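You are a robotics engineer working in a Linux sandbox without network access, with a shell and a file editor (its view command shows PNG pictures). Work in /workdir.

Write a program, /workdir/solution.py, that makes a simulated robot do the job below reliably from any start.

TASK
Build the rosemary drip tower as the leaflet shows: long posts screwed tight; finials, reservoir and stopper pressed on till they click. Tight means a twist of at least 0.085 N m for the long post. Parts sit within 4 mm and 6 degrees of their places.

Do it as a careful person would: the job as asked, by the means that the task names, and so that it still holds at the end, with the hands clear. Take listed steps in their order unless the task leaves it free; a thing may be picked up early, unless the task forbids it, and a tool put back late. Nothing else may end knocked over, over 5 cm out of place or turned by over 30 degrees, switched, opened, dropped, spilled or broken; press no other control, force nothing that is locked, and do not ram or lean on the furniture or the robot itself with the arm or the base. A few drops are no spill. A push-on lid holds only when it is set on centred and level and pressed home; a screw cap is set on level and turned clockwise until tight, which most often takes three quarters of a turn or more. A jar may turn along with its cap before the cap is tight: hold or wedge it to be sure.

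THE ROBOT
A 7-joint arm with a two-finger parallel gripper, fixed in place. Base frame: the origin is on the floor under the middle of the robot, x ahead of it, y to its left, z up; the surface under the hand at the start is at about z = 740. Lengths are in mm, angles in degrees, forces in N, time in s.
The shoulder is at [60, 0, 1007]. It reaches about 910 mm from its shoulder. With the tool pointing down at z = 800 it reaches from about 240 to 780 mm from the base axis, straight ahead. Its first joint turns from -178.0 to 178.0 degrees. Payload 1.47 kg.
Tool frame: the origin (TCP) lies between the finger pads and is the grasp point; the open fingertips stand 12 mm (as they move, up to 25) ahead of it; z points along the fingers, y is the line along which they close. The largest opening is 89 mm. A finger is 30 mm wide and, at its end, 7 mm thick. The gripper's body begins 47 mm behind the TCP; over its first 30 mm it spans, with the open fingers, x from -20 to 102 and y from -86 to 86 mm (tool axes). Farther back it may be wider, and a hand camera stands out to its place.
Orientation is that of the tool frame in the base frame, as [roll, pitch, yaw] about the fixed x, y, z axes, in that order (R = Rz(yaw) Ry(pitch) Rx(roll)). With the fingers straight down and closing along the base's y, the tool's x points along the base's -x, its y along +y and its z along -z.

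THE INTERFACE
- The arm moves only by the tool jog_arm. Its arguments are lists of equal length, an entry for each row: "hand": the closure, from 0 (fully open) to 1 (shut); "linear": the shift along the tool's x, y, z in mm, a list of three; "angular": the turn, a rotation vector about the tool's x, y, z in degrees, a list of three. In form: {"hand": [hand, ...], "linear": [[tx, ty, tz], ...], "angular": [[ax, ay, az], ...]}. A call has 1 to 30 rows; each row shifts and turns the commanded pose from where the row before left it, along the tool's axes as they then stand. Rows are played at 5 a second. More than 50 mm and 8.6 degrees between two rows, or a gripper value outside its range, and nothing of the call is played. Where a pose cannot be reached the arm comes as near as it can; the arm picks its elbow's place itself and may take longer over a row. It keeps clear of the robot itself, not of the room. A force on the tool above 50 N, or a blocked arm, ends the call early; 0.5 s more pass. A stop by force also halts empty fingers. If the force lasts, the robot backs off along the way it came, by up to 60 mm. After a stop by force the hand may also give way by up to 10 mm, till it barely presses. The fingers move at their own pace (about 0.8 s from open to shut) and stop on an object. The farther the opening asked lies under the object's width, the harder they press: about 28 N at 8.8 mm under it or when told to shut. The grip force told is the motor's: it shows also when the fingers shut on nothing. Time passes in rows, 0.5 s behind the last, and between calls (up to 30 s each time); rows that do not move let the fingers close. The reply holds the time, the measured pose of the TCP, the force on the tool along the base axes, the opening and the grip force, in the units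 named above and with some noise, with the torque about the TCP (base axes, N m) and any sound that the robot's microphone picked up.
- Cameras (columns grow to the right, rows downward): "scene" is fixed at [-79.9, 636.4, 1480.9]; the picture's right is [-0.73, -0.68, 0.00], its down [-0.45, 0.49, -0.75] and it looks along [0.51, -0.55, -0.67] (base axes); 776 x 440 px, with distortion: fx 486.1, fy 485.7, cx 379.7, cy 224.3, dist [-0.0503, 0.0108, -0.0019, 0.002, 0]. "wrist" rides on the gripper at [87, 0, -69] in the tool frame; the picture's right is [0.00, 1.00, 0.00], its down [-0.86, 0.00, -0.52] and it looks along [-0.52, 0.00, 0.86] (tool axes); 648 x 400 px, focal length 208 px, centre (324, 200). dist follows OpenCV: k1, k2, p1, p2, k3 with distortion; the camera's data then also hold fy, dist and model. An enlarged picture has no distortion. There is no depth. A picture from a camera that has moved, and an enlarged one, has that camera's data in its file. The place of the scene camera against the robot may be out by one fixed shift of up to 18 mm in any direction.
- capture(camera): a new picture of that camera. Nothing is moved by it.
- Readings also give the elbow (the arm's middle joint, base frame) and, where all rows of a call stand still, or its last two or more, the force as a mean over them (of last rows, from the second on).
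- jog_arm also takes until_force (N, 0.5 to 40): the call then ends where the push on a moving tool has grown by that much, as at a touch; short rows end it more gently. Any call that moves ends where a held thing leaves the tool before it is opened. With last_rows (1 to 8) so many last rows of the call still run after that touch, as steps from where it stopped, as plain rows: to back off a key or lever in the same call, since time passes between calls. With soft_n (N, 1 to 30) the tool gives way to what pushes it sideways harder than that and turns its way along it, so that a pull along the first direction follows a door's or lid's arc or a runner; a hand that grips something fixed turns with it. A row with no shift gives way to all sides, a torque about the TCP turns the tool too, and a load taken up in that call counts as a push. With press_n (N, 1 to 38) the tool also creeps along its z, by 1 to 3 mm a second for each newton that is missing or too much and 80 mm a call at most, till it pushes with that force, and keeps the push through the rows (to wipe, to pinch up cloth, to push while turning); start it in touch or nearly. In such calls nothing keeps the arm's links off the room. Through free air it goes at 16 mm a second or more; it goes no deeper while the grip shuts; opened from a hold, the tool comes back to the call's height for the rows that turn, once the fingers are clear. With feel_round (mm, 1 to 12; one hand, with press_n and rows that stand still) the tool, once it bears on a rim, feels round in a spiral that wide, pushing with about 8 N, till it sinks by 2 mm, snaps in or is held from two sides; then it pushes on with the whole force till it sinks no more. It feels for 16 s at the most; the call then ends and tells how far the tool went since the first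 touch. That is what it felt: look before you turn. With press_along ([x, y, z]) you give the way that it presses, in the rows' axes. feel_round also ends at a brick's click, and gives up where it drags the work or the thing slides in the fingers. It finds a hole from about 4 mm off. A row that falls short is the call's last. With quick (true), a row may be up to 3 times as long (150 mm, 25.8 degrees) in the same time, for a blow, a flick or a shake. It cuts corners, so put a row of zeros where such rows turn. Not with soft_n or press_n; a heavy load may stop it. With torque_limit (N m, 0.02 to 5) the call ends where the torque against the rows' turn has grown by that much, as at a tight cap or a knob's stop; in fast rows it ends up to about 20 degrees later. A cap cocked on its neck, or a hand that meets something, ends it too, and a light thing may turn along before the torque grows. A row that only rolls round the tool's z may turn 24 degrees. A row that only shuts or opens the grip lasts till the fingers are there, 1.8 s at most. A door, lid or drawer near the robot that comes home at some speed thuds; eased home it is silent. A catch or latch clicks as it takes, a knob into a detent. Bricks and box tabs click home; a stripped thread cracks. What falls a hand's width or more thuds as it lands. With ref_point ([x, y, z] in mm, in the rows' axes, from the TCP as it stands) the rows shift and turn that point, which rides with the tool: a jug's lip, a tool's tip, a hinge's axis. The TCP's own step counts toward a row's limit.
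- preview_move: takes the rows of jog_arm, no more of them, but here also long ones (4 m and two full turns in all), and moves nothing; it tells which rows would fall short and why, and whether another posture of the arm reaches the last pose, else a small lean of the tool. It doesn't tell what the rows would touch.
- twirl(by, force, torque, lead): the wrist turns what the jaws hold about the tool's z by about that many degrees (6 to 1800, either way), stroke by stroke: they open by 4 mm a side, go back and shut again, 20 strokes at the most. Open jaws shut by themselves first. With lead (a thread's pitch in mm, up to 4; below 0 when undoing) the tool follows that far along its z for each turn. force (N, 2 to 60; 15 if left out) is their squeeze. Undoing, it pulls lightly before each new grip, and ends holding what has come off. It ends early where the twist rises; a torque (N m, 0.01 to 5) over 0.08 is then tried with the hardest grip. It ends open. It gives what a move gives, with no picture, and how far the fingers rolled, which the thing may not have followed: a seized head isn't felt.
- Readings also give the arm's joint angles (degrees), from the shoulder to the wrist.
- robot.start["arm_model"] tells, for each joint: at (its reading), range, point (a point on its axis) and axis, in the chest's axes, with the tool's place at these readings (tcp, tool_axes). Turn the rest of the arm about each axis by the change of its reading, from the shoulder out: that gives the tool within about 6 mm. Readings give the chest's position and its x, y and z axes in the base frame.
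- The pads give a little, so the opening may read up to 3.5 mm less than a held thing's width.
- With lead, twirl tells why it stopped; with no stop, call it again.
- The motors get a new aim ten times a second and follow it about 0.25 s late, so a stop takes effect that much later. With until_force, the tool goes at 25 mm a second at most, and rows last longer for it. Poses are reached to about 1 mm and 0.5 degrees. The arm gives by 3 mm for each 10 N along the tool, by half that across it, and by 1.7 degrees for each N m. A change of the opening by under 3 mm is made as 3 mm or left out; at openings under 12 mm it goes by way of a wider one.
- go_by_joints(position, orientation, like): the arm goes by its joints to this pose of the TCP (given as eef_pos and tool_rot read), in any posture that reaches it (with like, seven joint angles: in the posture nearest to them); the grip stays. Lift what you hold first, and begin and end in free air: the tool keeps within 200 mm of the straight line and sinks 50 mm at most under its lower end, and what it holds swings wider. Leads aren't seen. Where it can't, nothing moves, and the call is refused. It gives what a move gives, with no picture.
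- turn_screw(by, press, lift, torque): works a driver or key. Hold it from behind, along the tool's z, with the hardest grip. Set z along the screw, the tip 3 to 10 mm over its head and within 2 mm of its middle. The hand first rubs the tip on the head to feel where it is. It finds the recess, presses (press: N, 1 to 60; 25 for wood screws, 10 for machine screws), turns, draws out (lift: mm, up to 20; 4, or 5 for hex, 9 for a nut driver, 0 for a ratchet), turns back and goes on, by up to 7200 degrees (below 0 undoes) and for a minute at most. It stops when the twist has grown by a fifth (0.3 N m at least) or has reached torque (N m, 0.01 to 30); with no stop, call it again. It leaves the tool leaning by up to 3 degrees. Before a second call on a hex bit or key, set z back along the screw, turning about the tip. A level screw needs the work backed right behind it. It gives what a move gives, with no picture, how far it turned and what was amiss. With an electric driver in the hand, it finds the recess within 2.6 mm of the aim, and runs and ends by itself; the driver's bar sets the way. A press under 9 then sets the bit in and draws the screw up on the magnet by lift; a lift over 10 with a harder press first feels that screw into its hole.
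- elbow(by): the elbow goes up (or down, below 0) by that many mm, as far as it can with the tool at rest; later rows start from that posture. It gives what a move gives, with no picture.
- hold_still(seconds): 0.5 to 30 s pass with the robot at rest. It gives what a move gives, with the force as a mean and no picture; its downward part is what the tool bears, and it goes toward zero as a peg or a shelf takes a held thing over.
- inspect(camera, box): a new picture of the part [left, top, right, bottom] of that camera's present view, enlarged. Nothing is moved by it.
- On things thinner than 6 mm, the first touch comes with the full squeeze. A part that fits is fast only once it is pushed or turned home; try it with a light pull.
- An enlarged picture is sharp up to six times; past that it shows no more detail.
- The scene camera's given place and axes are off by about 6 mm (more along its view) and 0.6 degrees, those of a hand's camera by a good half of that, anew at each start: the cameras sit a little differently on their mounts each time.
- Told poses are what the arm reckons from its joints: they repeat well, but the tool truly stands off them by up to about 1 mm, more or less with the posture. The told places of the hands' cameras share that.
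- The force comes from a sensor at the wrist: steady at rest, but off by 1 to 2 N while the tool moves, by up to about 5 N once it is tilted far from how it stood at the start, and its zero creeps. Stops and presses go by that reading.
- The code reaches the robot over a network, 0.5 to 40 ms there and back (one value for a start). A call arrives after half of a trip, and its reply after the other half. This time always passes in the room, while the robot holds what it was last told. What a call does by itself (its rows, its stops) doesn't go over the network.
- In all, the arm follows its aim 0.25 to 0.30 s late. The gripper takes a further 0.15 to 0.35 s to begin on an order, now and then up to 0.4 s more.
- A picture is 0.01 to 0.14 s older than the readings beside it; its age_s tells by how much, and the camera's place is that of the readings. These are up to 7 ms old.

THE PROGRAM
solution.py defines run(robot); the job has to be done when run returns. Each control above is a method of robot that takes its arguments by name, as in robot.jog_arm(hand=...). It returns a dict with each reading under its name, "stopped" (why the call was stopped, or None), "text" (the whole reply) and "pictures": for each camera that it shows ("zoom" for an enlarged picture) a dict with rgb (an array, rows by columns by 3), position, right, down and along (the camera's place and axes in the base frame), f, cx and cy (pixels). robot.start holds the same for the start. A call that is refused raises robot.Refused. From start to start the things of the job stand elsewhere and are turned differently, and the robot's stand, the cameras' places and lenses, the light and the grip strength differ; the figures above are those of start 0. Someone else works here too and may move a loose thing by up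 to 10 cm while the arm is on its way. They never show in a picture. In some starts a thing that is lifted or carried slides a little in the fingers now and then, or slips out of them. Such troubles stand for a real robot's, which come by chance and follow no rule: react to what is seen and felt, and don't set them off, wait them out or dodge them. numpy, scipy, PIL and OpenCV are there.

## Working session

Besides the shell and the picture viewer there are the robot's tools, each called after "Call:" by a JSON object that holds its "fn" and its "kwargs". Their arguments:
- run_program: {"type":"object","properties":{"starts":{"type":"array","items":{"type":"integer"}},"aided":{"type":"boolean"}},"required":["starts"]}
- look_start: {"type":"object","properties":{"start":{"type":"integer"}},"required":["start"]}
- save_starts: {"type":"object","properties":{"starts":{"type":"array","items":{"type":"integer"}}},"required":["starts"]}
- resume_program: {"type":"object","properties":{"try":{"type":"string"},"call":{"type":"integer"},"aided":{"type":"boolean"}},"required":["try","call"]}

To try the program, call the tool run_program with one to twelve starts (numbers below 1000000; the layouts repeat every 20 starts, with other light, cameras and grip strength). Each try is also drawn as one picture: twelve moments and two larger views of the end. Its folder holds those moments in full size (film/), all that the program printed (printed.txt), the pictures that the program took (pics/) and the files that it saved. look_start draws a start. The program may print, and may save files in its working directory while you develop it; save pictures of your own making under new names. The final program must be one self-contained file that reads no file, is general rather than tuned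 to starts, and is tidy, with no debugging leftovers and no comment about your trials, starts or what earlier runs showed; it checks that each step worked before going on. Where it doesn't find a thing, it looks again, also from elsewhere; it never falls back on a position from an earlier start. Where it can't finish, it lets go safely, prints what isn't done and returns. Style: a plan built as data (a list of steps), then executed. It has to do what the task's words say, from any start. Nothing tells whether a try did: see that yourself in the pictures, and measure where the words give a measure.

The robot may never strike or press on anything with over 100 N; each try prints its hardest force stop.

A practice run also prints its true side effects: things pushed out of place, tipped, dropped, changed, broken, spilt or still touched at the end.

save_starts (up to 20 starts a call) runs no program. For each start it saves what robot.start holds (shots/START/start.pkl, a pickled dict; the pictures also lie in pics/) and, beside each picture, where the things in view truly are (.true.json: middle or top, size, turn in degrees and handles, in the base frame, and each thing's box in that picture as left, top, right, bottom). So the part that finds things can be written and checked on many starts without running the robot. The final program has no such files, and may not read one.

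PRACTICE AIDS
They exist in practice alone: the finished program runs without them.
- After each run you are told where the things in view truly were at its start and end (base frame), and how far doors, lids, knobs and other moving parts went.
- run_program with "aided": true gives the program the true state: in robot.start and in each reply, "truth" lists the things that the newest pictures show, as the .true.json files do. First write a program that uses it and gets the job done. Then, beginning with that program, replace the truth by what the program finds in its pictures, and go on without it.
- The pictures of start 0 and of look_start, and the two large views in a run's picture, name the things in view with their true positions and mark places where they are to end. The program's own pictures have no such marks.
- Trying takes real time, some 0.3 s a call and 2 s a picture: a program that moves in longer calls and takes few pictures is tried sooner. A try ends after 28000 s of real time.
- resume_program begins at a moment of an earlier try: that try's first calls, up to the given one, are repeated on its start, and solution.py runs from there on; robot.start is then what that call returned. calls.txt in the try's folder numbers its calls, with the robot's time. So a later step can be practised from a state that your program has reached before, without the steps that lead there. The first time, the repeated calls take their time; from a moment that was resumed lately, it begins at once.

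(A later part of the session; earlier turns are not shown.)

View /tmp/a.png

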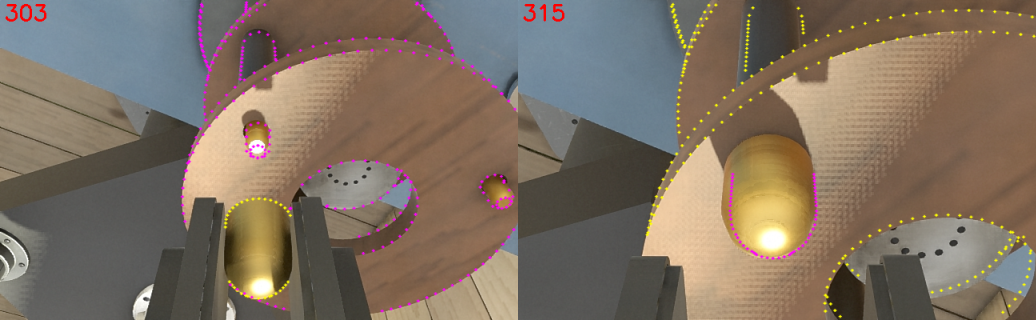

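```bash
cd /workdir; ls; ls src dev; wc -l src/*.py
```

```text
__pycache__
dev
pics
runs
shots
solution.py
src
start0
dev:
arm0.py
brief.py
build.sh
cal9.pkl
common.py
dims.py
e1.py
e2.py
e3.py
e4.py
e5.py
hook.py
ld.py
lib0.py
mont.py
r1.py
r2.py
r3.py
shapes.py
show.py
st.py
state.py
t1.py
t10.py
t11.py
t12.py
t13.py
t2.py
t3.py
t4.py
t5.py
t6.py
t7.py
t8.py
t9.py
vis.py

src:
a_geometry.py
b_kit.py
c_vision.py
d_arm.py
e_room.py
f_eyes.py
g_work.py
h_plan.py
  213 src/a_geometry.py
  153 src/b_kit.py
  246 src/c_vision.py
  146 src/d_arm.py
  201 src/e_room.py
  160 src/f_eyes.py
  208 src/g_work.py
   22 src/h_plan.py
 1349 total
```

```bash
cd /workdir; cat src/a_geometry.py src/b_kit.py
```

```text
"""Builds the rosemary drip tower from its leaflet.

Every part is a solid of revolution of known profile.  The wrist camera finds parts and seats by
fitting these profiles to the edges in its pictures, a planner picks grips and paths that keep the
hand and the arm clear of everything else, and each step is checked by feel and by sight.
Lengths are in mm, angles in degrees, forces in N; poses are 4 x 4 matrices in the base frame.
"""
import time
from copy import copy
from dataclasses import dataclass
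from functools import cached_property
from itertools import product

import cv2
import numpy as np
from scipy.spatial.transform import Rotation

# ---------------------------------------------------------------- geometry

FAR = 25.0   # gaps wider than this aren't measured


def frame(position=(0, 0, 0), rotation=np.eye(3)):
    pose = np.eye(4)
    pose[:3, :3], pose[:3, 3] = rotation, position
    return pose


def turn(vector):
    return Rotation.from_rotvec(vector, degrees=True).as_matrix()


def turn_vector(rotation):
    return Rotation.from_matrix(rotation[:3, :3]).as_rotvec(degrees=True)


def spin(angle):
    return frame(rotation=turn([0, 0, angle]))


def nudge(x):
    """The pose given by a shift and a rotation vector."""
    return frame(x[:3], turn(x[3:6]))


def displaced(pose, x):
    """The pose shifted and turned about its own origin, along the axes of its parent frame."""
    return frame(pose[:3, 3] + x[:3], turn(x[3:6]) @ pose[:3, :3])


def raised(pose, height):
    return frame([0, 0, height]) @ pose


def inverse(pose):
    return frame(-pose[:3, :3].T @ pose[:3, 3], pose[:3, :3].T)


def apply(pose, points):
    return np.asarray(points, float) @ pose[:3, :3].T + pose[:3, 3]


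def bearing(vector):
    return np.degrees(np.arctan2(vector[1], vector[0]))


def apart(a, b):
    """The level distance between two poses."""
    return np.linalg.norm(a[:2, 3] - b[:2, 3])


def tilt(pose):
    return np.degrees(np.arccos(np.clip(pose[2, 2], -1, 1)))


def circle(radius, height, count):
    t = np.linspace(0, 2 * np.pi, count, endpoint=False)
    return np.c_[radius * np.cos(t), radius * np.sin(t), np.full(count, float(height))]


def grid(radius, step):
    """Level shifts that fill a square."""
    ticks = np.arange(-int(radius / step), int(radius / step) + 1) * step
    return np.stack(np.meshgrid(ticks, ticks, [0.0]), -1).reshape(-1, 3)


class Lathe:
    """A solid of revolution about an upright axis; its profile lists (radius, height) anticlockwise."""

    def __init__(self, profile, at=(0, 0), opaque=True):
        self.profile = np.array(profile, float)
        self.at = np.array([at[0], at[1], 0.0])
        self.opaque = opaque
        self.radius = self.profile[:, 0].max()
        self.low, self.high = self.profile[:, 1].min(), self.profile[:, 1].max()
        self.steps = np.diff(self.profile, axis=0)
        self.lengths = np.linalg.norm(self.steps, axis=1)
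        self.normals = self.steps[:, ::-1] * [1, -1] / self.lengths[:, None]

    @cached_property
    def section(self):
        """The cut through the axis as a mask, ten cells to the mm, a little shrunk."""
        outline = np.vstack([self.profile, self.profile[::-1] * [-1, 1]]) + [self.radius + 1, 1 - self.low]
        mask = np.zeros((int((self.high - self.low) * 10) + 22, int(self.radius * 20) + 22), np.uint8)
        cv2.fillPoly(mask, [np.round(outline * 10).astype(np.int32)], 1)
        return cv2.erode(mask, np.ones((5, 5), np.uint8))

    def moved(self, pose):
        """The same solid, still upright, at the place to which the pose takes it."""
        other = copy(self)
        other.at, other.section = apply(pose, self.at), self.section
        return other

    def hides(self, points, eye):
        """Which points lie behind this solid as seen from the eye."""
        hidden = np.zeros(len(points), bool)
        if not self.opaque:
            return hidden
        p, d = points - self.at, eye - points
        a = np.maximum((d[:, :2] ** 2).sum(1), 1e-9)
        middle = -(p[:, :2] * d[:, :2]).sum(1) / a
        half = np.sqrt(np.maximum(middle ** 2 - ((p[:, :2] ** 2).sum(1) - self.radius ** 2) / a, 0))
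        ends = (np.array([[self.low], [self.high]]) - p[:, 2]) / np.where(np.abs(d[:, 2]) < 1e-6, 1e-6, d[:, 2])
        first = np.maximum(np.maximum(middle - half, ends.min(0)), 0)
        last = np.minimum(np.minimum(middle + half, ends.max(0)), 1)
        k = last > first
        if not k.any():
            return hidden
        t = first[k, None] + (last - first)[k, None] * np.linspace(0.02, 0.98, 40)
        q = p[k, None] + t[..., None] * d[k, None]
        rows = ((q[..., 2] + 1 - self.low) * 10 + 0.5).astype(int)
        columns = ((np.hypot(q[..., 0], q[..., 1]) + self.radius + 1) * 10 + 0.5).astype(int)
        hidden[k] = self.section[rows, columns].any(1)
        return hidden

    def edges(self, eye, spacing):
        """Points and tangents of the creases and of the outline as seen from the eye."""
        eye = eye - self.at
        far, toward = np.hypot(*eye[:2]), np.arctan2(eye[1], eye[0])
        points, tangents = [np.zeros((0, 3))], [np.zeros((0, 3))]
        for (r, h), *sides in zip(self.profile[1:], self.normals, self.normals[1:]):
            t = np.linspace(0, 2 * np.pi, max(10, int(2 * np.pi * r / spacing)), endpoint=False)
            one, other = (n[0] * (far * np.cos(t) - r) + n[1] * (eye[2] - h) > 0 for n in sides)
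            t = toward + t[one | other if sides[0] @ sides[1] < 0.8 else one ^ other]
            points.append(np.stack([r * np.cos(t), r * np.sin(t), h + 0 * t], 1))
            tangents.append(np.stack([-np.sin(t), np.cos(t), 0 * t], 1))
        for (r, h), n, step, length in zip(self.profile, self.normals, self.steps, self.lengths):
            grazing = n[0] * r - n[1] * (eye[2] - h)
            if n[0] < 0.1 or abs(grazing) >= n[0] * far:
                continue
            count = max(1, round(length / spacing))
            along = [r, h] + (np.arange(count)[:, None] + 0.5) / count * step
            for t in toward + np.arccos(grazing / (n[0] * far)) * np.array([1, -1]):
                plane = np.array([[np.cos(t), np.sin(t), 0], [0, 0, 1]])
                points.append(along @ plane)
                tangents.append(np.tile(step @ plane / length, (count, 1)))
        return np.vstack(points) + self.at, np.vstack(tangents)

    def surface(self):
        rings = []
        for start, step, length in zip(self.profile, self.steps, self.lengths):
            for s in np.linspace(0, 1, int(length / 6) + 1, endpoint=False):
                r, h = start + s * step
                rings.append(circle(r, h, int(r * 1.2) + 8))
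        return np.vstack(rings) + self.at


class Block:
    """A box along the axes of its frame, with its edges along z rounded."""

    def __init__(self, x, y, z, rounding=0.0):
        self.low, self.high = np.sort(np.array([x, y, z], float), axis=1).T
        self.rounding = rounding

    @cached_property
    def corners(self):
        return np.stack(np.meshgrid(*zip(self.low, self.high)), -1).reshape(-1, 3)

    def hides(self, points, eye):
        d = eye - points
        ends = (np.array([self.low + 0.2, self.high - 0.2])[:, None] - points) / np.where(np.abs(d) < 1e-6, 1e-6, d)
        return np.maximum(ends.min(0).max(1), 0) < np.minimum(ends.max(0).min(1), 1)

    def edges(self, eye, spacing):
        """The rim of the top face."""
        corners = self.corners[[1, 3, 7, 5, 1]]
        points, tangents = [], []
        for a, b in zip(corners, corners[1:]):
            count = int(np.linalg.norm(b - a) / spacing) + 1
            points.append(np.linspace(a, b, count, endpoint=False))
            tangents.append(np.tile((b - a) / np.linalg.norm(b - a), (count, 1)))
        return np.vstack(points), np.vstack(tangents)

    def surface(self):
        ticks = [np.linspace(a, b, int((b - a) / 12) + 2) for a, b in zip(self.low, self.high)]
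        return np.stack(np.meshgrid(*ticks), -1).reshape(-1, 3)


def block_distance(blocks, points):
    """The least distance between any of the blocks and any of the points."""
    low, high = np.array([b.low for b in blocks]), np.array([b.high for b in blocks])
    points = points[((points > low.min(0) - FAR) & (points < high.max(0) + FAR)).all(1)]
    rounding = np.array([b.rounding for b in blocks])
    out = np.abs(points[:, None] - (low + high) / 2) - (high - low) / 2
    level = np.hypot(*np.maximum(np.moveaxis(out[..., :2], 2, 0) + rounding, 0)) - rounding
    return np.hypot(np.maximum(level, 0), np.maximum(out[..., 2], 0)).min(initial=FAR)


def segment_distance(a, b, points):
    along = np.clip((points - a) @ (b - a) / ((b - a) @ (b - a)), 0, 1)
    return np.linalg.norm(points - a - along[:, None] * (b - a), axis=1).min(initial=1000)


# ---------------------------------------------------------------- the kit

TABLE_TOP = 740.0
TABLE_HALF = np.array([600.0, 350.0])
POST_SPOTS = [54 * np.array([np.cos(a), np.sin(a)]) for a in np.radians([90, 210, 330])]

# Colours as (blueness, greenness, lightness) against the table, in log units, and their spread.
SLATE = (-0.25, -0.02, -0.2), (0.12, 0.05, 0.4)
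WALNUT = (-0.85, -0.04, -0.25), (0.25, 0.06, 0.45)
COPPER = (-0.95, -0.04, 0.35), (0.35, 0.07, 0.5)
BRASS = (-1.1, 0.17, 0.0), (0.45, 0.11, 0.7)
BLACK = (-0.55, 0.0, -0.8), (0.4, 0.07, 0.5)
STEEL = (-0.38, -0.02, 0.55), (0.22, 0.05, 0.5)
GLASS = (-0.27, 0.03, 0.4), (0.15, 0.05, 0.5)
GREEN = (-0.55, 0.45, -0.1), (0.3, 0.17, 0.6)
AMBER = (-1.4, 0.02, 0.1), (0.45, 0.1, 0.6)
PAPER = (-0.4, 0.0, 0.5), (0.18, 0.06, 0.6)


@dataclass(eq=False)
class Kind:
    """A kind of part, with its foot at the origin and its axis along z."""
    name: str
    solids: list
    colour: tuple
    patch: np.ndarray       # points that show this colour
    width: float = 0.0      # across the grip
    tips: float = 0.0       # the height of the fingertips in the grip
    offset: float = 0.0     # from the axis to the middle of the grip
    symmetry: int = 0       # the turn after which it looks the same; 0 if it is round
    waist: float = 0.0      # the height at which it is taken when it lies on its side

    @cached_property
    def surface(self):
        return np.vstack([solid.surface() for solid in self.solids])

    @cached_property
    def hull(self):
        return Block((-self.radius, self.radius), (-self.radius, self.radius), (0, self.height), self.radius)

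    @property
    def radius(self):
        return self.solids[0].radius

    @property
    def height(self):
        return self.solids[0].high


def post_profile(body, pin):
    return [(0, 0), (7.9, 0), (7.9, body), (4, body), (4, body + pin - 2), (2.55, body + pin), (0, body + pin)]


def axis_points(low, high):
    return np.linspace([0, 0, low], [0, 0, high], 8)


BASE = Kind("tower base",
            [Lathe([(0, 0), (82.9, 0), (82.9, 21), (82, 22.2), (29.9, 22.2), (29.9, 19.2), (0, 19.2)])]
            + [Lathe([(4, 22.2), (4, 33.5), (3, 35.2), (0, 35.2)], at) for at in POST_SPOTS],
            SLATE, np.vstack([circle(72, 22, 16), circle(40, 22, 8)]), symmetry=120)
SHELF = Kind("ring shelf",
             [Lathe([(25.27, 5), (25.27, 0), (68.05, 0), (68.05, 10), (25.27, 10), (25.27, 5)])]
             + [Lathe([(5.4, 10), (4.36, 10), (4.36, 9)], at, opaque=False) for at in POST_SPOTS],
             WALNUT, np.vstack([circle(63, 10, 16), circle(32, 10, 8)]),
             width=47, tips=1.5, offset=44.5, symmetry=120)
LONG_POST = Kind("long post", [Lathe(post_profile(105, 24))], BRASS, axis_points(35, 100), width=15.8, tips=72, waist=75)
SHORT_POST = Kind("short post", [Lathe(post_profile(70, 20))], BLACK, axis_points(30, 55), width=15.8, tips=42, waist=45)
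DISH = Kind("drip dish",
            [Lathe([(0, 0), (27.5, 0), (29.07, 1.6), (29.07, 15.1), (26.06, 15.1), (26.06, 4), (0, 4)])],
            COPPER, circle(18, 10, 8), width=58.1, tips=7)
CARAFE = Kind("carafe",
              [Lathe([(0, 0), (22.2, 0), (24.8, 3.7), (24.8, 41), (18.15, 56.5), (18.15, 66.5), (14.9, 66.5),
                      (14.9, 56), (21, 42), (21, 4), (0, 4)])],
              GLASS, circle(16, 25, 8), width=36.3, tips=56.5)
CUP = Kind("infusion cup",
           [Lathe([(0, 0), (21.55, 0), (24.54, 4), (24.54, 34.2), (29.05, 34.2), (29.05, 40), (24.54, 40),
                   (24.54, 60.1), (21.4, 60.1), (21.4, 4), (0, 4)])],
           ((-0.7, 0.1, 0.4), (0.4, 0.1, 0.6)), circle(27, 40, 12), width=49.1, tips=44)
FILTER = Kind("steel filter",
              [Lathe([(0, 0), (18, 0), (20.65, 3), (20.65, 42.1), (24.56, 42.1), (24.56, 52), (18.4, 52),
                      (17.4, 50.85), (17.4, 3), (0, 3)])],
              STEEL, circle(21.5, 52, 8), width=49.1, tips=44)
POD = Kind("rosemary pod", [Lathe([(0, 0), (14.5, 0), (16.47, 2.5), (16.47, 55.3), (15, 58), (0, 58)])],
           GREEN, circle(10, 50, 8), width=32.9, tips=50.5, waist=36)
LID = Kind("spreader lid", [Lathe([(0, 0), (23.55, 0), (23.55, 17), (0, 17)])],
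           STEEL, circle(17, 17, 8), width=47.1, tips=4)
FINIAL = Kind("finial",
              [Lathe([(0, 0), (8.9, 0)] + [(8.9 * np.cos(a), 12 + 10.3 * np.sin(a))
                                           for a in np.radians(np.arange(0, 90, 15))] + [(0, 22.3)])],
              BRASS, circle(5, 12, 8), width=17.8, tips=3)
VALVE = Kind("drip valve",
             [Lathe([(0, 0), (22.4, 0), (24.6, 4), (24.6, 11.1), (29.07, 11.1), (29.07, 15.1), (12, 15.1),
                     (12, 19.1), (13.4, 19.1), (13.4, 28.1), (12, 28.1), (12, 31.1), (5, 31.1), (5, 40.2),
                     (3.65, 42.1), (0, 42.1)])],
             ((-0.42, -0.02, 0.4), (0.28, 0.05, 0.6)), circle(24, 15, 8), width=26.8, tips=18.5)
RESERVOIR = Kind("reservoir",
                 [Lathe([(0, 11), (5.3, 11), (5.3, 1), (6.15, 0), (18.9, 0), (18.9, 16), (28.1, 24), (28.1, 54),
                         (13.8, 64), (13.8, 76.2), (10, 76.2), (10, 62), (0, 62)])],
                 AMBER, np.vstack([circle(20, 42, 8), axis_points(45, 70)]), width=56.2, tips=33, waist=39)
STOPPER = Kind("stopper",
               [Lathe([(0, 0), (7.55, 0), (9.6, 3.4), (9.6, 11.4), (14.45, 11.4), (14.45, 23.4), (11.5, 25.2),
                       (6.5, 26.8), (0, 27.5)])],
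               WALNUT, circle(9, 22, 8), width=28.9, tips=13.5)
LEAFLET = Kind("leaflet", [Block((-210, 210), (0, 297), (-3, 0))], PAPER,
               np.vstack([np.linspace([-200, 6, 0], [200, 6, 0], 20), np.linspace([-203, 6, 0], [-203, 200, 0], 8),
                          np.linspace([203, 6, 0], [203, 200, 0], 8)]))
RACK = Kind("rack", [Block((-82, 82), (-54, 54), (0, 30))], WALNUT, np.zeros((1, 3)))
LEAFLET_SLOPE = 60.0
RACK_FLOOR = 6.0


@dataclass(eq=False)
class Thing:
    kind: Kind
    pose: np.ndarray
    fitted: bool = False    # whether it is part of the tower

    @property
    def middle(self):
        return apply(self.pose, [0, 0, self.kind.height / 2])

    @property
    def points(self):
        return apply(self.pose, self.kind.surface)

    @property
    def shape(self):
        return self.kind.solids, self.pose

    @property
    def lift(self):
        """How far above its grip the open hand is clear of it and has it in view."""
        return 26 + (self.kind.height - self.kind.tips if tilt(self.pose) < 45 else 2 * self.kind.radius)

    def level_distance(self, places):
        """How far places lie outside its outline as seen from above."""
        outline = cv2.convexHull(self.points[:, :2].astype(np.float32))[:, 0]
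        sides = np.roll(outline, -1, axis=0) - outline
        normals = sides[:, ::-1] * [1, -1] / (np.linalg.norm(sides, axis=1, keepdims=True) + 1e-9)
        return (places[:, :2] @ normals.T - (outline * normals).sum(1)).max(1)


def standing(kind):
    """How a part stands at the origin of the table."""
    return frame([0, 0, TABLE_TOP + RACK_FLOOR * (kind in (LONG_POST, SHORT_POST))])


def lying(kind):
    """How a part lies on its side with its middle over the origin."""
    return frame([-kind.height / 2, 0, TABLE_TOP + kind.radius], turn([0, 90, 0]))
```

```bash
cd /workdir; cat src/c_vision.py src/d_arm.py
```

```text
# ---------------------------------------------------------------- pictures

ORIENTATIONS = 12


class Picture:
    """An undistorted picture.  `told` is the camera's pose as given, `pose` that with its mount corrected."""

    def __init__(self, data, mount=np.eye(4)):
        axes = Rotation.from_matrix(np.c_[data["right"], data["down"], data["along"]]).as_matrix()
        self.told = frame(data["position"], axes)
        self.pose = self.told @ mount
        self.rgb = np.asarray(data["rgb"])
        self.f, self.centre = data["f"], np.array([data["cx"], data["cy"]]) - 0.5
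        self.size = np.array(self.rgb.shape[1::-1])
        self.open = np.pad(np.ones(self.size[::-1] - 6, np.uint8), 3)

    def cover(self, blocks, pose):
        """Leaves out the pixels that these blocks take up."""
        for block in blocks:
            corners = self.pixels(apply(inverse(self.pose) @ pose, block.corners))
            cv2.fillConvexPoly(self.open, cv2.convexHull(corners.astype(np.int32)), 0)

    @cached_property
    def tone(self):
        return cv2.GaussianBlur(np.sqrt(self.rgb.astype(np.float32) + 4), (0, 0), 0.8)

    @cached_property
    def colour(self):
        """Blueness, greenness and lightness against the table, which is the bluest thing in view."""
        r, g, b = np.moveaxis(np.log(cv2.blur(self.rgb.astype(np.float32), (3, 3)) + 6), 2, 0)
        colour = np.dstack([b - r, g - (r + b) / 2, (r + g + b) / 3])
        some = colour[::4, ::4].reshape(-1, 3)
        return colour - np.median(some[some[:, 0] > np.percentile(some[:, 0], 92) - 0.15], axis=0)

    @cached_property
    def response(self):
        """How clear an edge each pixel shows, for each of the orientations."""
        gx, gy = (cv2.Sobel(self.tone, cv2.CV_32F, *d) / 8 for d in ((1, 0), (0, 1)))
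        xx, xy, yy = (cv2.GaussianBlur((a * b).sum(2), (0, 0), 0.7) for a, b in ((gx, gx), (gx, gy), (gy, gy)))
        floor = 0.012 + 4 * np.median(xx + yy)
        maps = []
        for a in np.arange(ORIENTATIONS) * np.pi / ORIENTATIONS:
            across = xx * np.cos(a) ** 2 + xy * np.sin(2 * a) + yy * np.sin(a) ** 2
            maps.append((255 * np.maximum(across, 0) / (across + 4 * (xx + yy - across) + floor)).astype(np.uint8))
        return np.array(maps)

    def pixels(self, points):
        """Where points of the camera's frame show."""
        return self.centre + self.f * points[..., :2] / np.maximum(points[..., 2:], 1)

    def lookup(self, points):
        """Columns and rows of points of the base frame, and which of them are in view."""
        uv = self.pixels(apply(inverse(self.pose), points))
        column, row = np.moveaxis(np.clip(uv + 0.5, 0, self.size - 1).astype(int), -1, 0)
        return column, row, self.open[row, column] > 0

    def takes_in(self, point, margin):
        local = apply(inverse(self.pose), point)
        return (np.abs(self.pixels(local) - self.size / 2) < self.size / 2 + self.f * margin / max(local[2], 1)).all()

    def trace(self, solids, pose, others=(), spacing=5.0):
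        """The visible edge points of a shape, their pixels and normals, and the share that is in view."""
        to_camera = inverse(self.pose) @ pose
        eye = inverse(to_camera)[:3, 3]
        edges = [solid.edges(eye, spacing * max(to_camera[2, 3], 60) / self.f) for solid in solids]
        points, tangents = (np.vstack(part) for part in zip(*edges))
        keep = ~np.any([solid.hides(points, eye) for solid in solids], axis=0)
        points, tangents = points[keep], tangents[keep]
        uv = self.pixels(apply(to_camera, points))
        keep = self.lookup(apply(pose, points))[2]
        for other_solids, other_pose in others:
            relative = inverse(other_pose) @ pose
            for solid in other_solids:
                keep[keep] = ~solid.hides(apply(relative, points[keep]), apply(relative, eye))
        d = self.pixels(apply(to_camera, points[keep] + 0.05 * tangents[keep])) - uv[keep]
        normals = d[:, ::-1] * [1, -1] / (np.linalg.norm(d, axis=1, keepdims=True) + 1e-9)
        return points[keep], uv[keep], normals, keep.sum() / max(len(keep), 1)

    def nearest_edges(self, uv, normals, reach):
        """The offset along each normal of the likeliest edge, and its strength from 0 to 1."""
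        if not len(uv):
            return np.zeros(0), np.zeros(0)
        s = np.arange(-reach - 1.5, reach + 1.6, 0.5)
        lines = [uv[:, None] + s[:, None] * normals[:, None] + k * normals[:, None, ::-1] * [1, -1] for k in (-2, 0, 2)]
        tone = sum(cv2.remap(self.tone, line.astype(np.float32), None, cv2.INTER_LINEAR,
                             borderMode=cv2.BORDER_REPLICATE) for line in lines) / 3
        slope = np.linalg.norm(tone[:, 2:] - tone[:, :-2], axis=2)
        before, here, after = slope[:, :-2], slope[:, 1:-1], slope[:, 2:]
        strength = here ** 2 / (here ** 2 + 0.25 ** 2) * (here > before) * (here >= after)
        best = np.arange(len(uv)), (strength * np.exp(-0.5 * (s[2:-2] / reach) ** 2)).argmax(1)
        fine = (before - after)[best] / np.minimum((before - 2 * here + after)[best], -1e-6)
        return s[best[1] + 2] + 0.25 * np.clip(fine, -1, 1), strength[best]


def colour_match(pictures, kind, pose, shifts):
    """How well the part's colour shows, from 0 to 1, with the part moved by each of the shifts."""
    points = apply(pose, kind.patch) + shifts[:, None]
    total, weight = np.zeros(len(shifts)), 0.3
    for picture in pictures:
        column, row, seen = picture.lookup(points)
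        off = (((picture.colour[row, column] - kind.colour[0]) / kind.colour[1]) ** 2).sum(-1)
        tinted = picture.colour[row, column, 0] < -0.12
        total = total + (seen * tinted / (1 + (off / 4) ** 2)).mean(1)
        weight = weight + seen.mean(1)
    return total / weight


def edge_match(pictures, solids, pose, shifts, others=()):
    """How well the shape's edges show, from 0 to 1, with the shape moved by each of the shifts."""
    total, weight = np.zeros(len(shifts)), 0.15
    for picture in pictures:
        points, _, normals, share = picture.trace(solids, pose, others, spacing=4.0)
        if share < 0.1:
            continue
        some = slice(None, None, len(points) // 150 + 1)
        column, row, seen = picture.lookup(apply(pose, points[some]) + shifts[:, None])
        bins = np.round(np.arctan2(normals[some, 1], normals[some, 0]) * ORIENTATIONS / np.pi).astype(int)
        total += share * (picture.response[bins % ORIENTATIONS, row, column] * seen).mean(1) / 255
        weight = weight + share * seen.mean(1)
    return total / weight


def best_shift(pictures, kind, pose, shifts, others=()):
    """The best score by edges and colour among the shifts of a part, and its pose there."""
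    pictures = [p for p in pictures if p.takes_in(pose[:3, 3], 70)]
    scores = edge_match(pictures, kind.solids[:1], pose, shifts, others)
    scores *= np.sqrt(colour_match(pictures, kind, pose, shifts))
    return scores.max(), frame(shifts[scores.argmax()]) @ pose


def fit_edges(layout, spread, reaches=(5, 3, 2, 2)):
    """Fits the unknowns x, which start at zero with the given spread, to the edges in pictures.

    layout(x) lists (picture, camera pose, solids, their pose, what may hide them).
    Returns x and the share of the model's edges that were found.
    """
    spread = np.array(spread, float)
    free = np.flatnonzero(spread)
    x, found = np.zeros(len(spread)), 0.0
    for reach in reaches:
        matches, strengths = [], []
        for picture, camera, solids, pose, others in layout(x):
            picture.pose = camera
            points, uv, normals, _ = picture.trace(solids, pose, others)
            offsets, strength = picture.nearest_edges(uv, normals, reach)
            matches.append((points, normals, (uv * normals).sum(1) + offsets))
            strengths.append(strength)
        strength = np.concatenate(strengths)
        if len(strength) < 12:
            return x, 0.0

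        def misses(at):
            return np.concatenate([(picture.pixels(apply(inverse(camera) @ pose, points)) * normals).sum(1) - goal
                                   for (picture, camera, _, pose, _), (points, normals, goal)
                                   in zip(layout(at), matches)])

        start = misses(x)
        slopes = np.stack([(misses(x + 1e-3 * np.eye(len(x))[i]) - start) / 1e-3 for i in free], 1)
        step = np.zeros(len(free))
        for scale in (1, 1, 0.5, 0.3, 0.25, 0.25):
            weights = strength / (1 + ((start + slopes @ step) / (reach * scale)) ** 2) ** 2 / 4
            step = np.linalg.solve(slopes.T @ (weights[:, None] * slopes) + np.diag(spread[free] ** -2),
                                   -slopes.T @ (weights * start) - x[free] / spread[free] ** 2)
        x[free] += step
        found = (strength * (np.abs(start + slopes @ step) < 1.2)).mean()
    return x, found


def fit_pose(pictures, solids, pose, spread, others=(), reaches=(5, 3, 2, 2), pivot=None):
    """Refines a pose; the spread is that of its shift and turn in the pivot's frame (level, if none is given)."""
    pivot = frame(pose[:3, 3]) if pivot is None else pivot

    def moved(x):
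        return pivot @ nudge(x) @ inverse(pivot) @ pose

    x, found = fit_edges(lambda x: [(p, p.pose, solids, moved(x), others) for p in pictures], spread, reaches)
    return moved(x), found


def best_turn(pictures, kind, pose, others=()):
    """Turns a base or shelf about its axis till its studs or holes match."""
    turns = [pose @ spin(a) for a in np.arange(0, kind.symmetry, 1.5)]
    return max(turns, key=lambda p: edge_match(pictures, kind.solids[1:], p, np.zeros((1, 3)), others)[0])


def tinted_places(pictures, places):
    """The places above which something other than the table shows."""
    points = places[:, None] + np.vstack([circle(r, TABLE_TOP + h, 3) for r, h in ((3, 10), (18, 12), (10, 35))])
    tinted, views = 0, 0.1
    for picture in pictures:
        column, row, seen = picture.lookup(points)
        tinted, views = tinted + (seen * (picture.colour[row, column, 0] < -0.12)).sum(1), views + seen.sum(1)
    return places[tinted / views > 0.15]


def candidates(pictures, kind, rests, places):
    """Scores and poses, best first, at which a part in one of these resting poses may be."""
    colours = np.array([colour_match(pictures, kind, rest, places) for rest in rests])
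    found = []
    while colours.max(initial=0) > 0.25 and len(found) < 50 + 5 * len(rests):
        rest, place = np.unravel_index(colours.argmax(), colours.shape)
        found.append(best_shift(pictures, kind, frame(places[place]) @ rests[rest], grid(14, 2.0)))
        colours[rest, np.abs(places - places[place]).max(1) < 15] = 0
    found = sorted(found, key=lambda item: -item[0])[:12]
    return sorted((best_shift(pictures, kind, pose, grid(3, 0.75)) for _, pose in found), key=lambda item: -item[0])


def find_table(scene):
    """The table's frame (x along it, y away from the robot), from its blue top in the fixed camera."""
    floor = grid(1500, 5.0) + [0, 0, TABLE_TOP]
    d = floor - scene["position"]
    xy = np.c_[d @ scene["right"], d @ scene["down"]] / np.maximum(d @ scene["along"], 1)[:, None]
    k, r2 = scene.get("dist", [0, 0]), np.minimum((xy ** 2).sum(1, keepdims=True), 2)
    uv = [scene["cx"], scene["cy"]] + scene["f"] * xy * (1 + k[0] * r2 + k[1] * r2 ** 2)
    side = round(len(floor) ** 0.5)
    r, g, b = np.moveaxis(cv2.remap(cv2.blur(np.asarray(scene["rgb"], np.float32), (3, 3)),
                                    uv.reshape(side, side, 2).astype(np.float32), None, cv2.INTER_LINEAR), 2, 0)
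    blueness = np.log((b + 6) / (r + 6)) * (g > r) * (b > 50)
    blue = (blueness > 0.5 * np.percentile(blueness, 97)).astype(np.uint8)
    _, labels, stats, _ = cv2.connectedComponentsWithStats(cv2.morphologyEx(blue, cv2.MORPH_OPEN, np.ones((5, 5))))
    large = 1 + np.flatnonzero(stats[1:, cv2.CC_STAT_AREA] > 0.1 * stats[1:, cv2.CC_STAT_AREA].max())
    centre, size, angle = cv2.minAreaRect(floor[np.isin(labels, large).ravel(), :2].astype(np.float32))
    table = frame([*centre, TABLE_TOP]) @ spin(angle + 90 * (size[0] < size[1]))
    return table if table[:2, 1] @ table[:2, 3] > 0 else table @ spin(180)


def find_leaflet(pictures, table):
    """The pose of the leaflet, which leans back on the far half of the table."""
    shifts = (grid(200, 8.0) * [1, 0.6, 0] + [0, 110, 0]) @ table[:3, :3].T
    border = np.vstack([np.linspace([-210, -14, 0], [210, -14, 0], 20), [[-225, 20, 0], [225, 20, 0]] * 4])
    best = []
    for angle in np.arange(-21, 22, 3.0):
        foot = table @ spin(angle)
        pose = foot @ nudge([0, 0, 3.5, LEAFLET_SLOPE, 0, 0])
        score = colour_match(pictures, LEAFLET, pose, shifts)
        likely = np.flatnonzero(score > 0.7 * score.max())
        looks = [(p, *p.lookup(apply(foot, border) + shifts[likely, None])) for p in pictures]
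        bare = sum((seen * (p.colour[row, column, 0] > -0.15)).mean(1) for p, column, row, seen in looks)
        score = score[likely] * bare / (0.3 + sum(seen.mean(1) for *_, seen in looks))
        if len(likely):
            best.append((score.max(), frame(shifts[likely[score.argmax()]]) @ pose))
    pose = max(best, key=lambda item: item[0])[1]
    return fit_pose(pictures, LEAFLET.solids, pose, [8, 8, 0, 0, 0, 2], reaches=(8, 5, 3))[0]


# ---------------------------------------------------------------- the arm

FULL_OPENING = 88.8
PALM = [Block((-20, 27), (-52, 52), (-75, -47), 14), Block((-25, 31), (-52, 52), (-100, -75), 20),
        Block((-34, 34), (-52, 52), (-112, -100), 32), Block((-38, 38), (-52, 52), (-150, -112), 32),
        Block((-58, -30), (-18, 18), (-121, -79)), Block((30, 55), (-7, 7), (-135, -114)),
        Block((55, 85), (-7, 7), (-118, -88)), Block((72, 112), (-20, 20), (-100, -60)),
        Block((-42, 42), (-42, 42), (-295, -150), 42)]
WRIST_POINT = [0, 0, -247]
LINK_RADIUS = 58.0


class Trouble(Exception):
    """A step can't go on as planned."""


class Slipped(Trouble):
    """The part has left the fingers."""


def knuckle(opening):
    """The y and z of a finger's pivot in the tool frame."""
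    y = opening / 2 + 26
    return y, np.sqrt(55 ** 2 - (y - 35) ** 2) - 90.9


def fingertips(opening):
    return knuckle(opening)[1] + 61


def fingers(opening):
    (y, z), face, tip = knuckle(opening), opening / 2, fingertips(opening)
    sizes = [(16.5, (face, face + 7), (tip - 42, tip)), (9, (face + 7, face + 14), (tip - 42, tip - 8)),
             (15, (face + 3, y + 8), (z - 8, z + 22)), (8, (35, y + 18), (-98, z + 3))]
    return [Block((-half, half), side * np.array(across), along) for side in (1, -1) for half, across, along in sizes]


def pointing(yaw, lean=0.0):
    """The tool pointing down with its camera toward the yaw, then tipped toward its camera by the lean."""
    return spin(yaw) @ nudge([0, 0, 0, 180, 0, 0]) @ nudge([0, 0, 0, 0, lean, 0])


def tool_pose(reply):
    return frame(reply["eef_pos"], Rotation.from_euler("xyz", reply["tool_rot"], degrees=True).as_matrix())


class Chain:
    """The arm's kinematics, for many postures at once."""

    def __init__(self, start):
        model = start["arm_model"]
        self.zero, self.range = np.array(model["at"]), np.array(model["range"])
        self.points = np.array(model["point"]) + start["chest position"]
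        self.axes = np.array(model["axis"]) / np.linalg.norm(model["axis"], axis=1, keepdims=True)
        self.shoulder, self.tool = self.points[0], tool_pose(start)

    def forward(self, joints):
        """The tool's poses, and a point and the direction of each joint's axis."""
        poses, points, axes = np.tile(np.eye(4), (len(joints), 1, 1)), [], []
        for angles, point, axis in zip((joints - self.zero).T, self.points, self.axes):
            points.append(poses[:, :3, :3] @ point + poses[:, :3, 3])
            axes.append(poses[:, :3, :3] @ axis)
            poses[:, :3, :3] = poses[:, :3, :3] @ turn(angles[:, None] * axis)
            poses[:, :3, 3] = points[-1] - poses[:, :3, :3] @ point
        return poses @ self.tool, np.stack(points, 1), np.stack(axes, 1)

    def solve(self, poses):
        """Joint angles with the elbow up, or else a little to one side; NaN where the pose is out of reach."""
        poses = np.array(poses)
        joints = np.full((len(poses), 7), np.nan)
        for twist in (0, 30, -30):
            left = np.isnan(joints[:, 0])
            if left.any():
                joints[left] = self.converge(poses[left], twist)
        return joints

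    def converge(self, poses, twist):
        heading = bearing(((poses @ [*WRIST_POINT, 1])[:, :3] - self.shoulder).T)
        joints = np.tile([0.0, 0, twist, 100, 0, 70, 0], (len(poses), 1))
        joints[:, 0], joints[:, 6] = heading - twist, heading - bearing(poses[:, :, 1].T) - 90
        free = [0, 1, 3, 4, 5, 6]
        for _ in range(22):
            now, points, axes = self.forward(joints)
            turns = Rotation.from_matrix(poses[:, :3, :3] @ now[:, :3, :3].transpose(0, 2, 1)).as_rotvec()
            error = np.c_[poses[:, :3, 3] - now[:, :3, 3], 300 * turns]
            slopes = np.dstack([np.cross(axes, now[:, None, :3, 3] - points), 300 * axes])[:, free]
            step = np.degrees(np.linalg.solve(slopes @ slopes.transpose(0, 2, 1) + 100 * np.eye(6),
                                              slopes @ error[..., None])[..., 0])
            joints[:, free] += step * 25 / np.maximum(np.abs(step).max(1, keepdims=True), 25)
        joints[:, 6] = (joints[:, 6] + 180) % 360 - 180
        within = ((joints > self.range[:, 0] + 4) & (joints < self.range[:, 1] - 4)).all(1)
        joints[~(within & (np.linalg.norm(error, axis=1) < 0.5) & (joints[:, 3] > 32))] = np.nan
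        return joints

    def strain(self, joints):
        """The cost of postures: it grows toward a stretched or folded elbow, a straight wrist and the end stops."""
        over = [(joints[:, 3] - 150) / 12, (58 - joints[:, 3]) / 12, (25 - np.abs(joints[:, 5])) / 8,
                (np.abs(joints[:, 6]) - 150) / 20, np.abs(joints[:, 2]) / 25, np.abs(joints[:, 4]) / 100,
                (joints[:, 5] - 120) / 15]
        return np.nan_to_num((np.maximum(over, 0) ** 2).sum(0), nan=np.inf)


class Arm:
    """Moves the robot, and keeps its readings and the pose that it was last told to take."""

    def __init__(self, robot):
        self.robot, self.closure, self.clicked = robot, 0.0, False
        self.note(robot.start)
        self.aim = self.pose

    def note(self, reply, aim=None):
        self.reply, self.pose, self.joints = reply, tool_pose(reply), np.array(reply["joint angles"])
        self.opening = reply["grip_width"]
        self.clicked = self.clicked or "click" in reply["text"]
        astray = aim is None or reply["stopped"] or np.linalg.norm(aim[:3, 3] - self.pose[:3, 3]) > 25
        self.aim = self.pose if astray else aim
        return reply["stopped"]

    def play(self, poses, **options):
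        """Passes through the poses; tells why it stopped, if it did."""
        for first in range(0, len(poses), 30):
            part = poses[first:first + 30]
            rows = [inverse(a) @ b for a, b in zip([self.aim] + part, part)]
            reply = self.robot.jog_arm(hand=[self.closure] * len(rows), linear=[r[:3, 3].tolist() for r in rows],
                                       angular=[turn_vector(r).tolist() for r in rows], **options)
            if self.note(reply, part[-1]):
                return reply["stopped"]
        return None

    def glide(self, goal, step=25.0, **options):
        """Goes straight to the goal in rows of about this length."""
        x = np.r_[goal[:3, 3] - self.aim[:3, 3], turn_vector(goal @ inverse(self.aim))]
        count = int(max(np.linalg.norm(x[:3]) / step, np.linalg.norm(x[3:]) / 6)) + 1
        return self.play([displaced(self.aim, x * (k + 1) / count) for k in range(count)], **options)

    def swing(self, goal, joints):
        angles = Rotation.from_matrix(goal[:3, :3]).as_euler("xyz", degrees=True)
        return self.note(self.robot.go_by_joints(position=goal[:3, 3].tolist(), orientation=angles.tolist(),
                                                 like=joints.tolist()), goal)

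    def set_fingers(self, opening):
        self.closure = float(np.clip(1 - opening / FULL_OPENING, 0, 1))
        if abs(self.opening - opening) > 2:
            self.play([self.aim])
```

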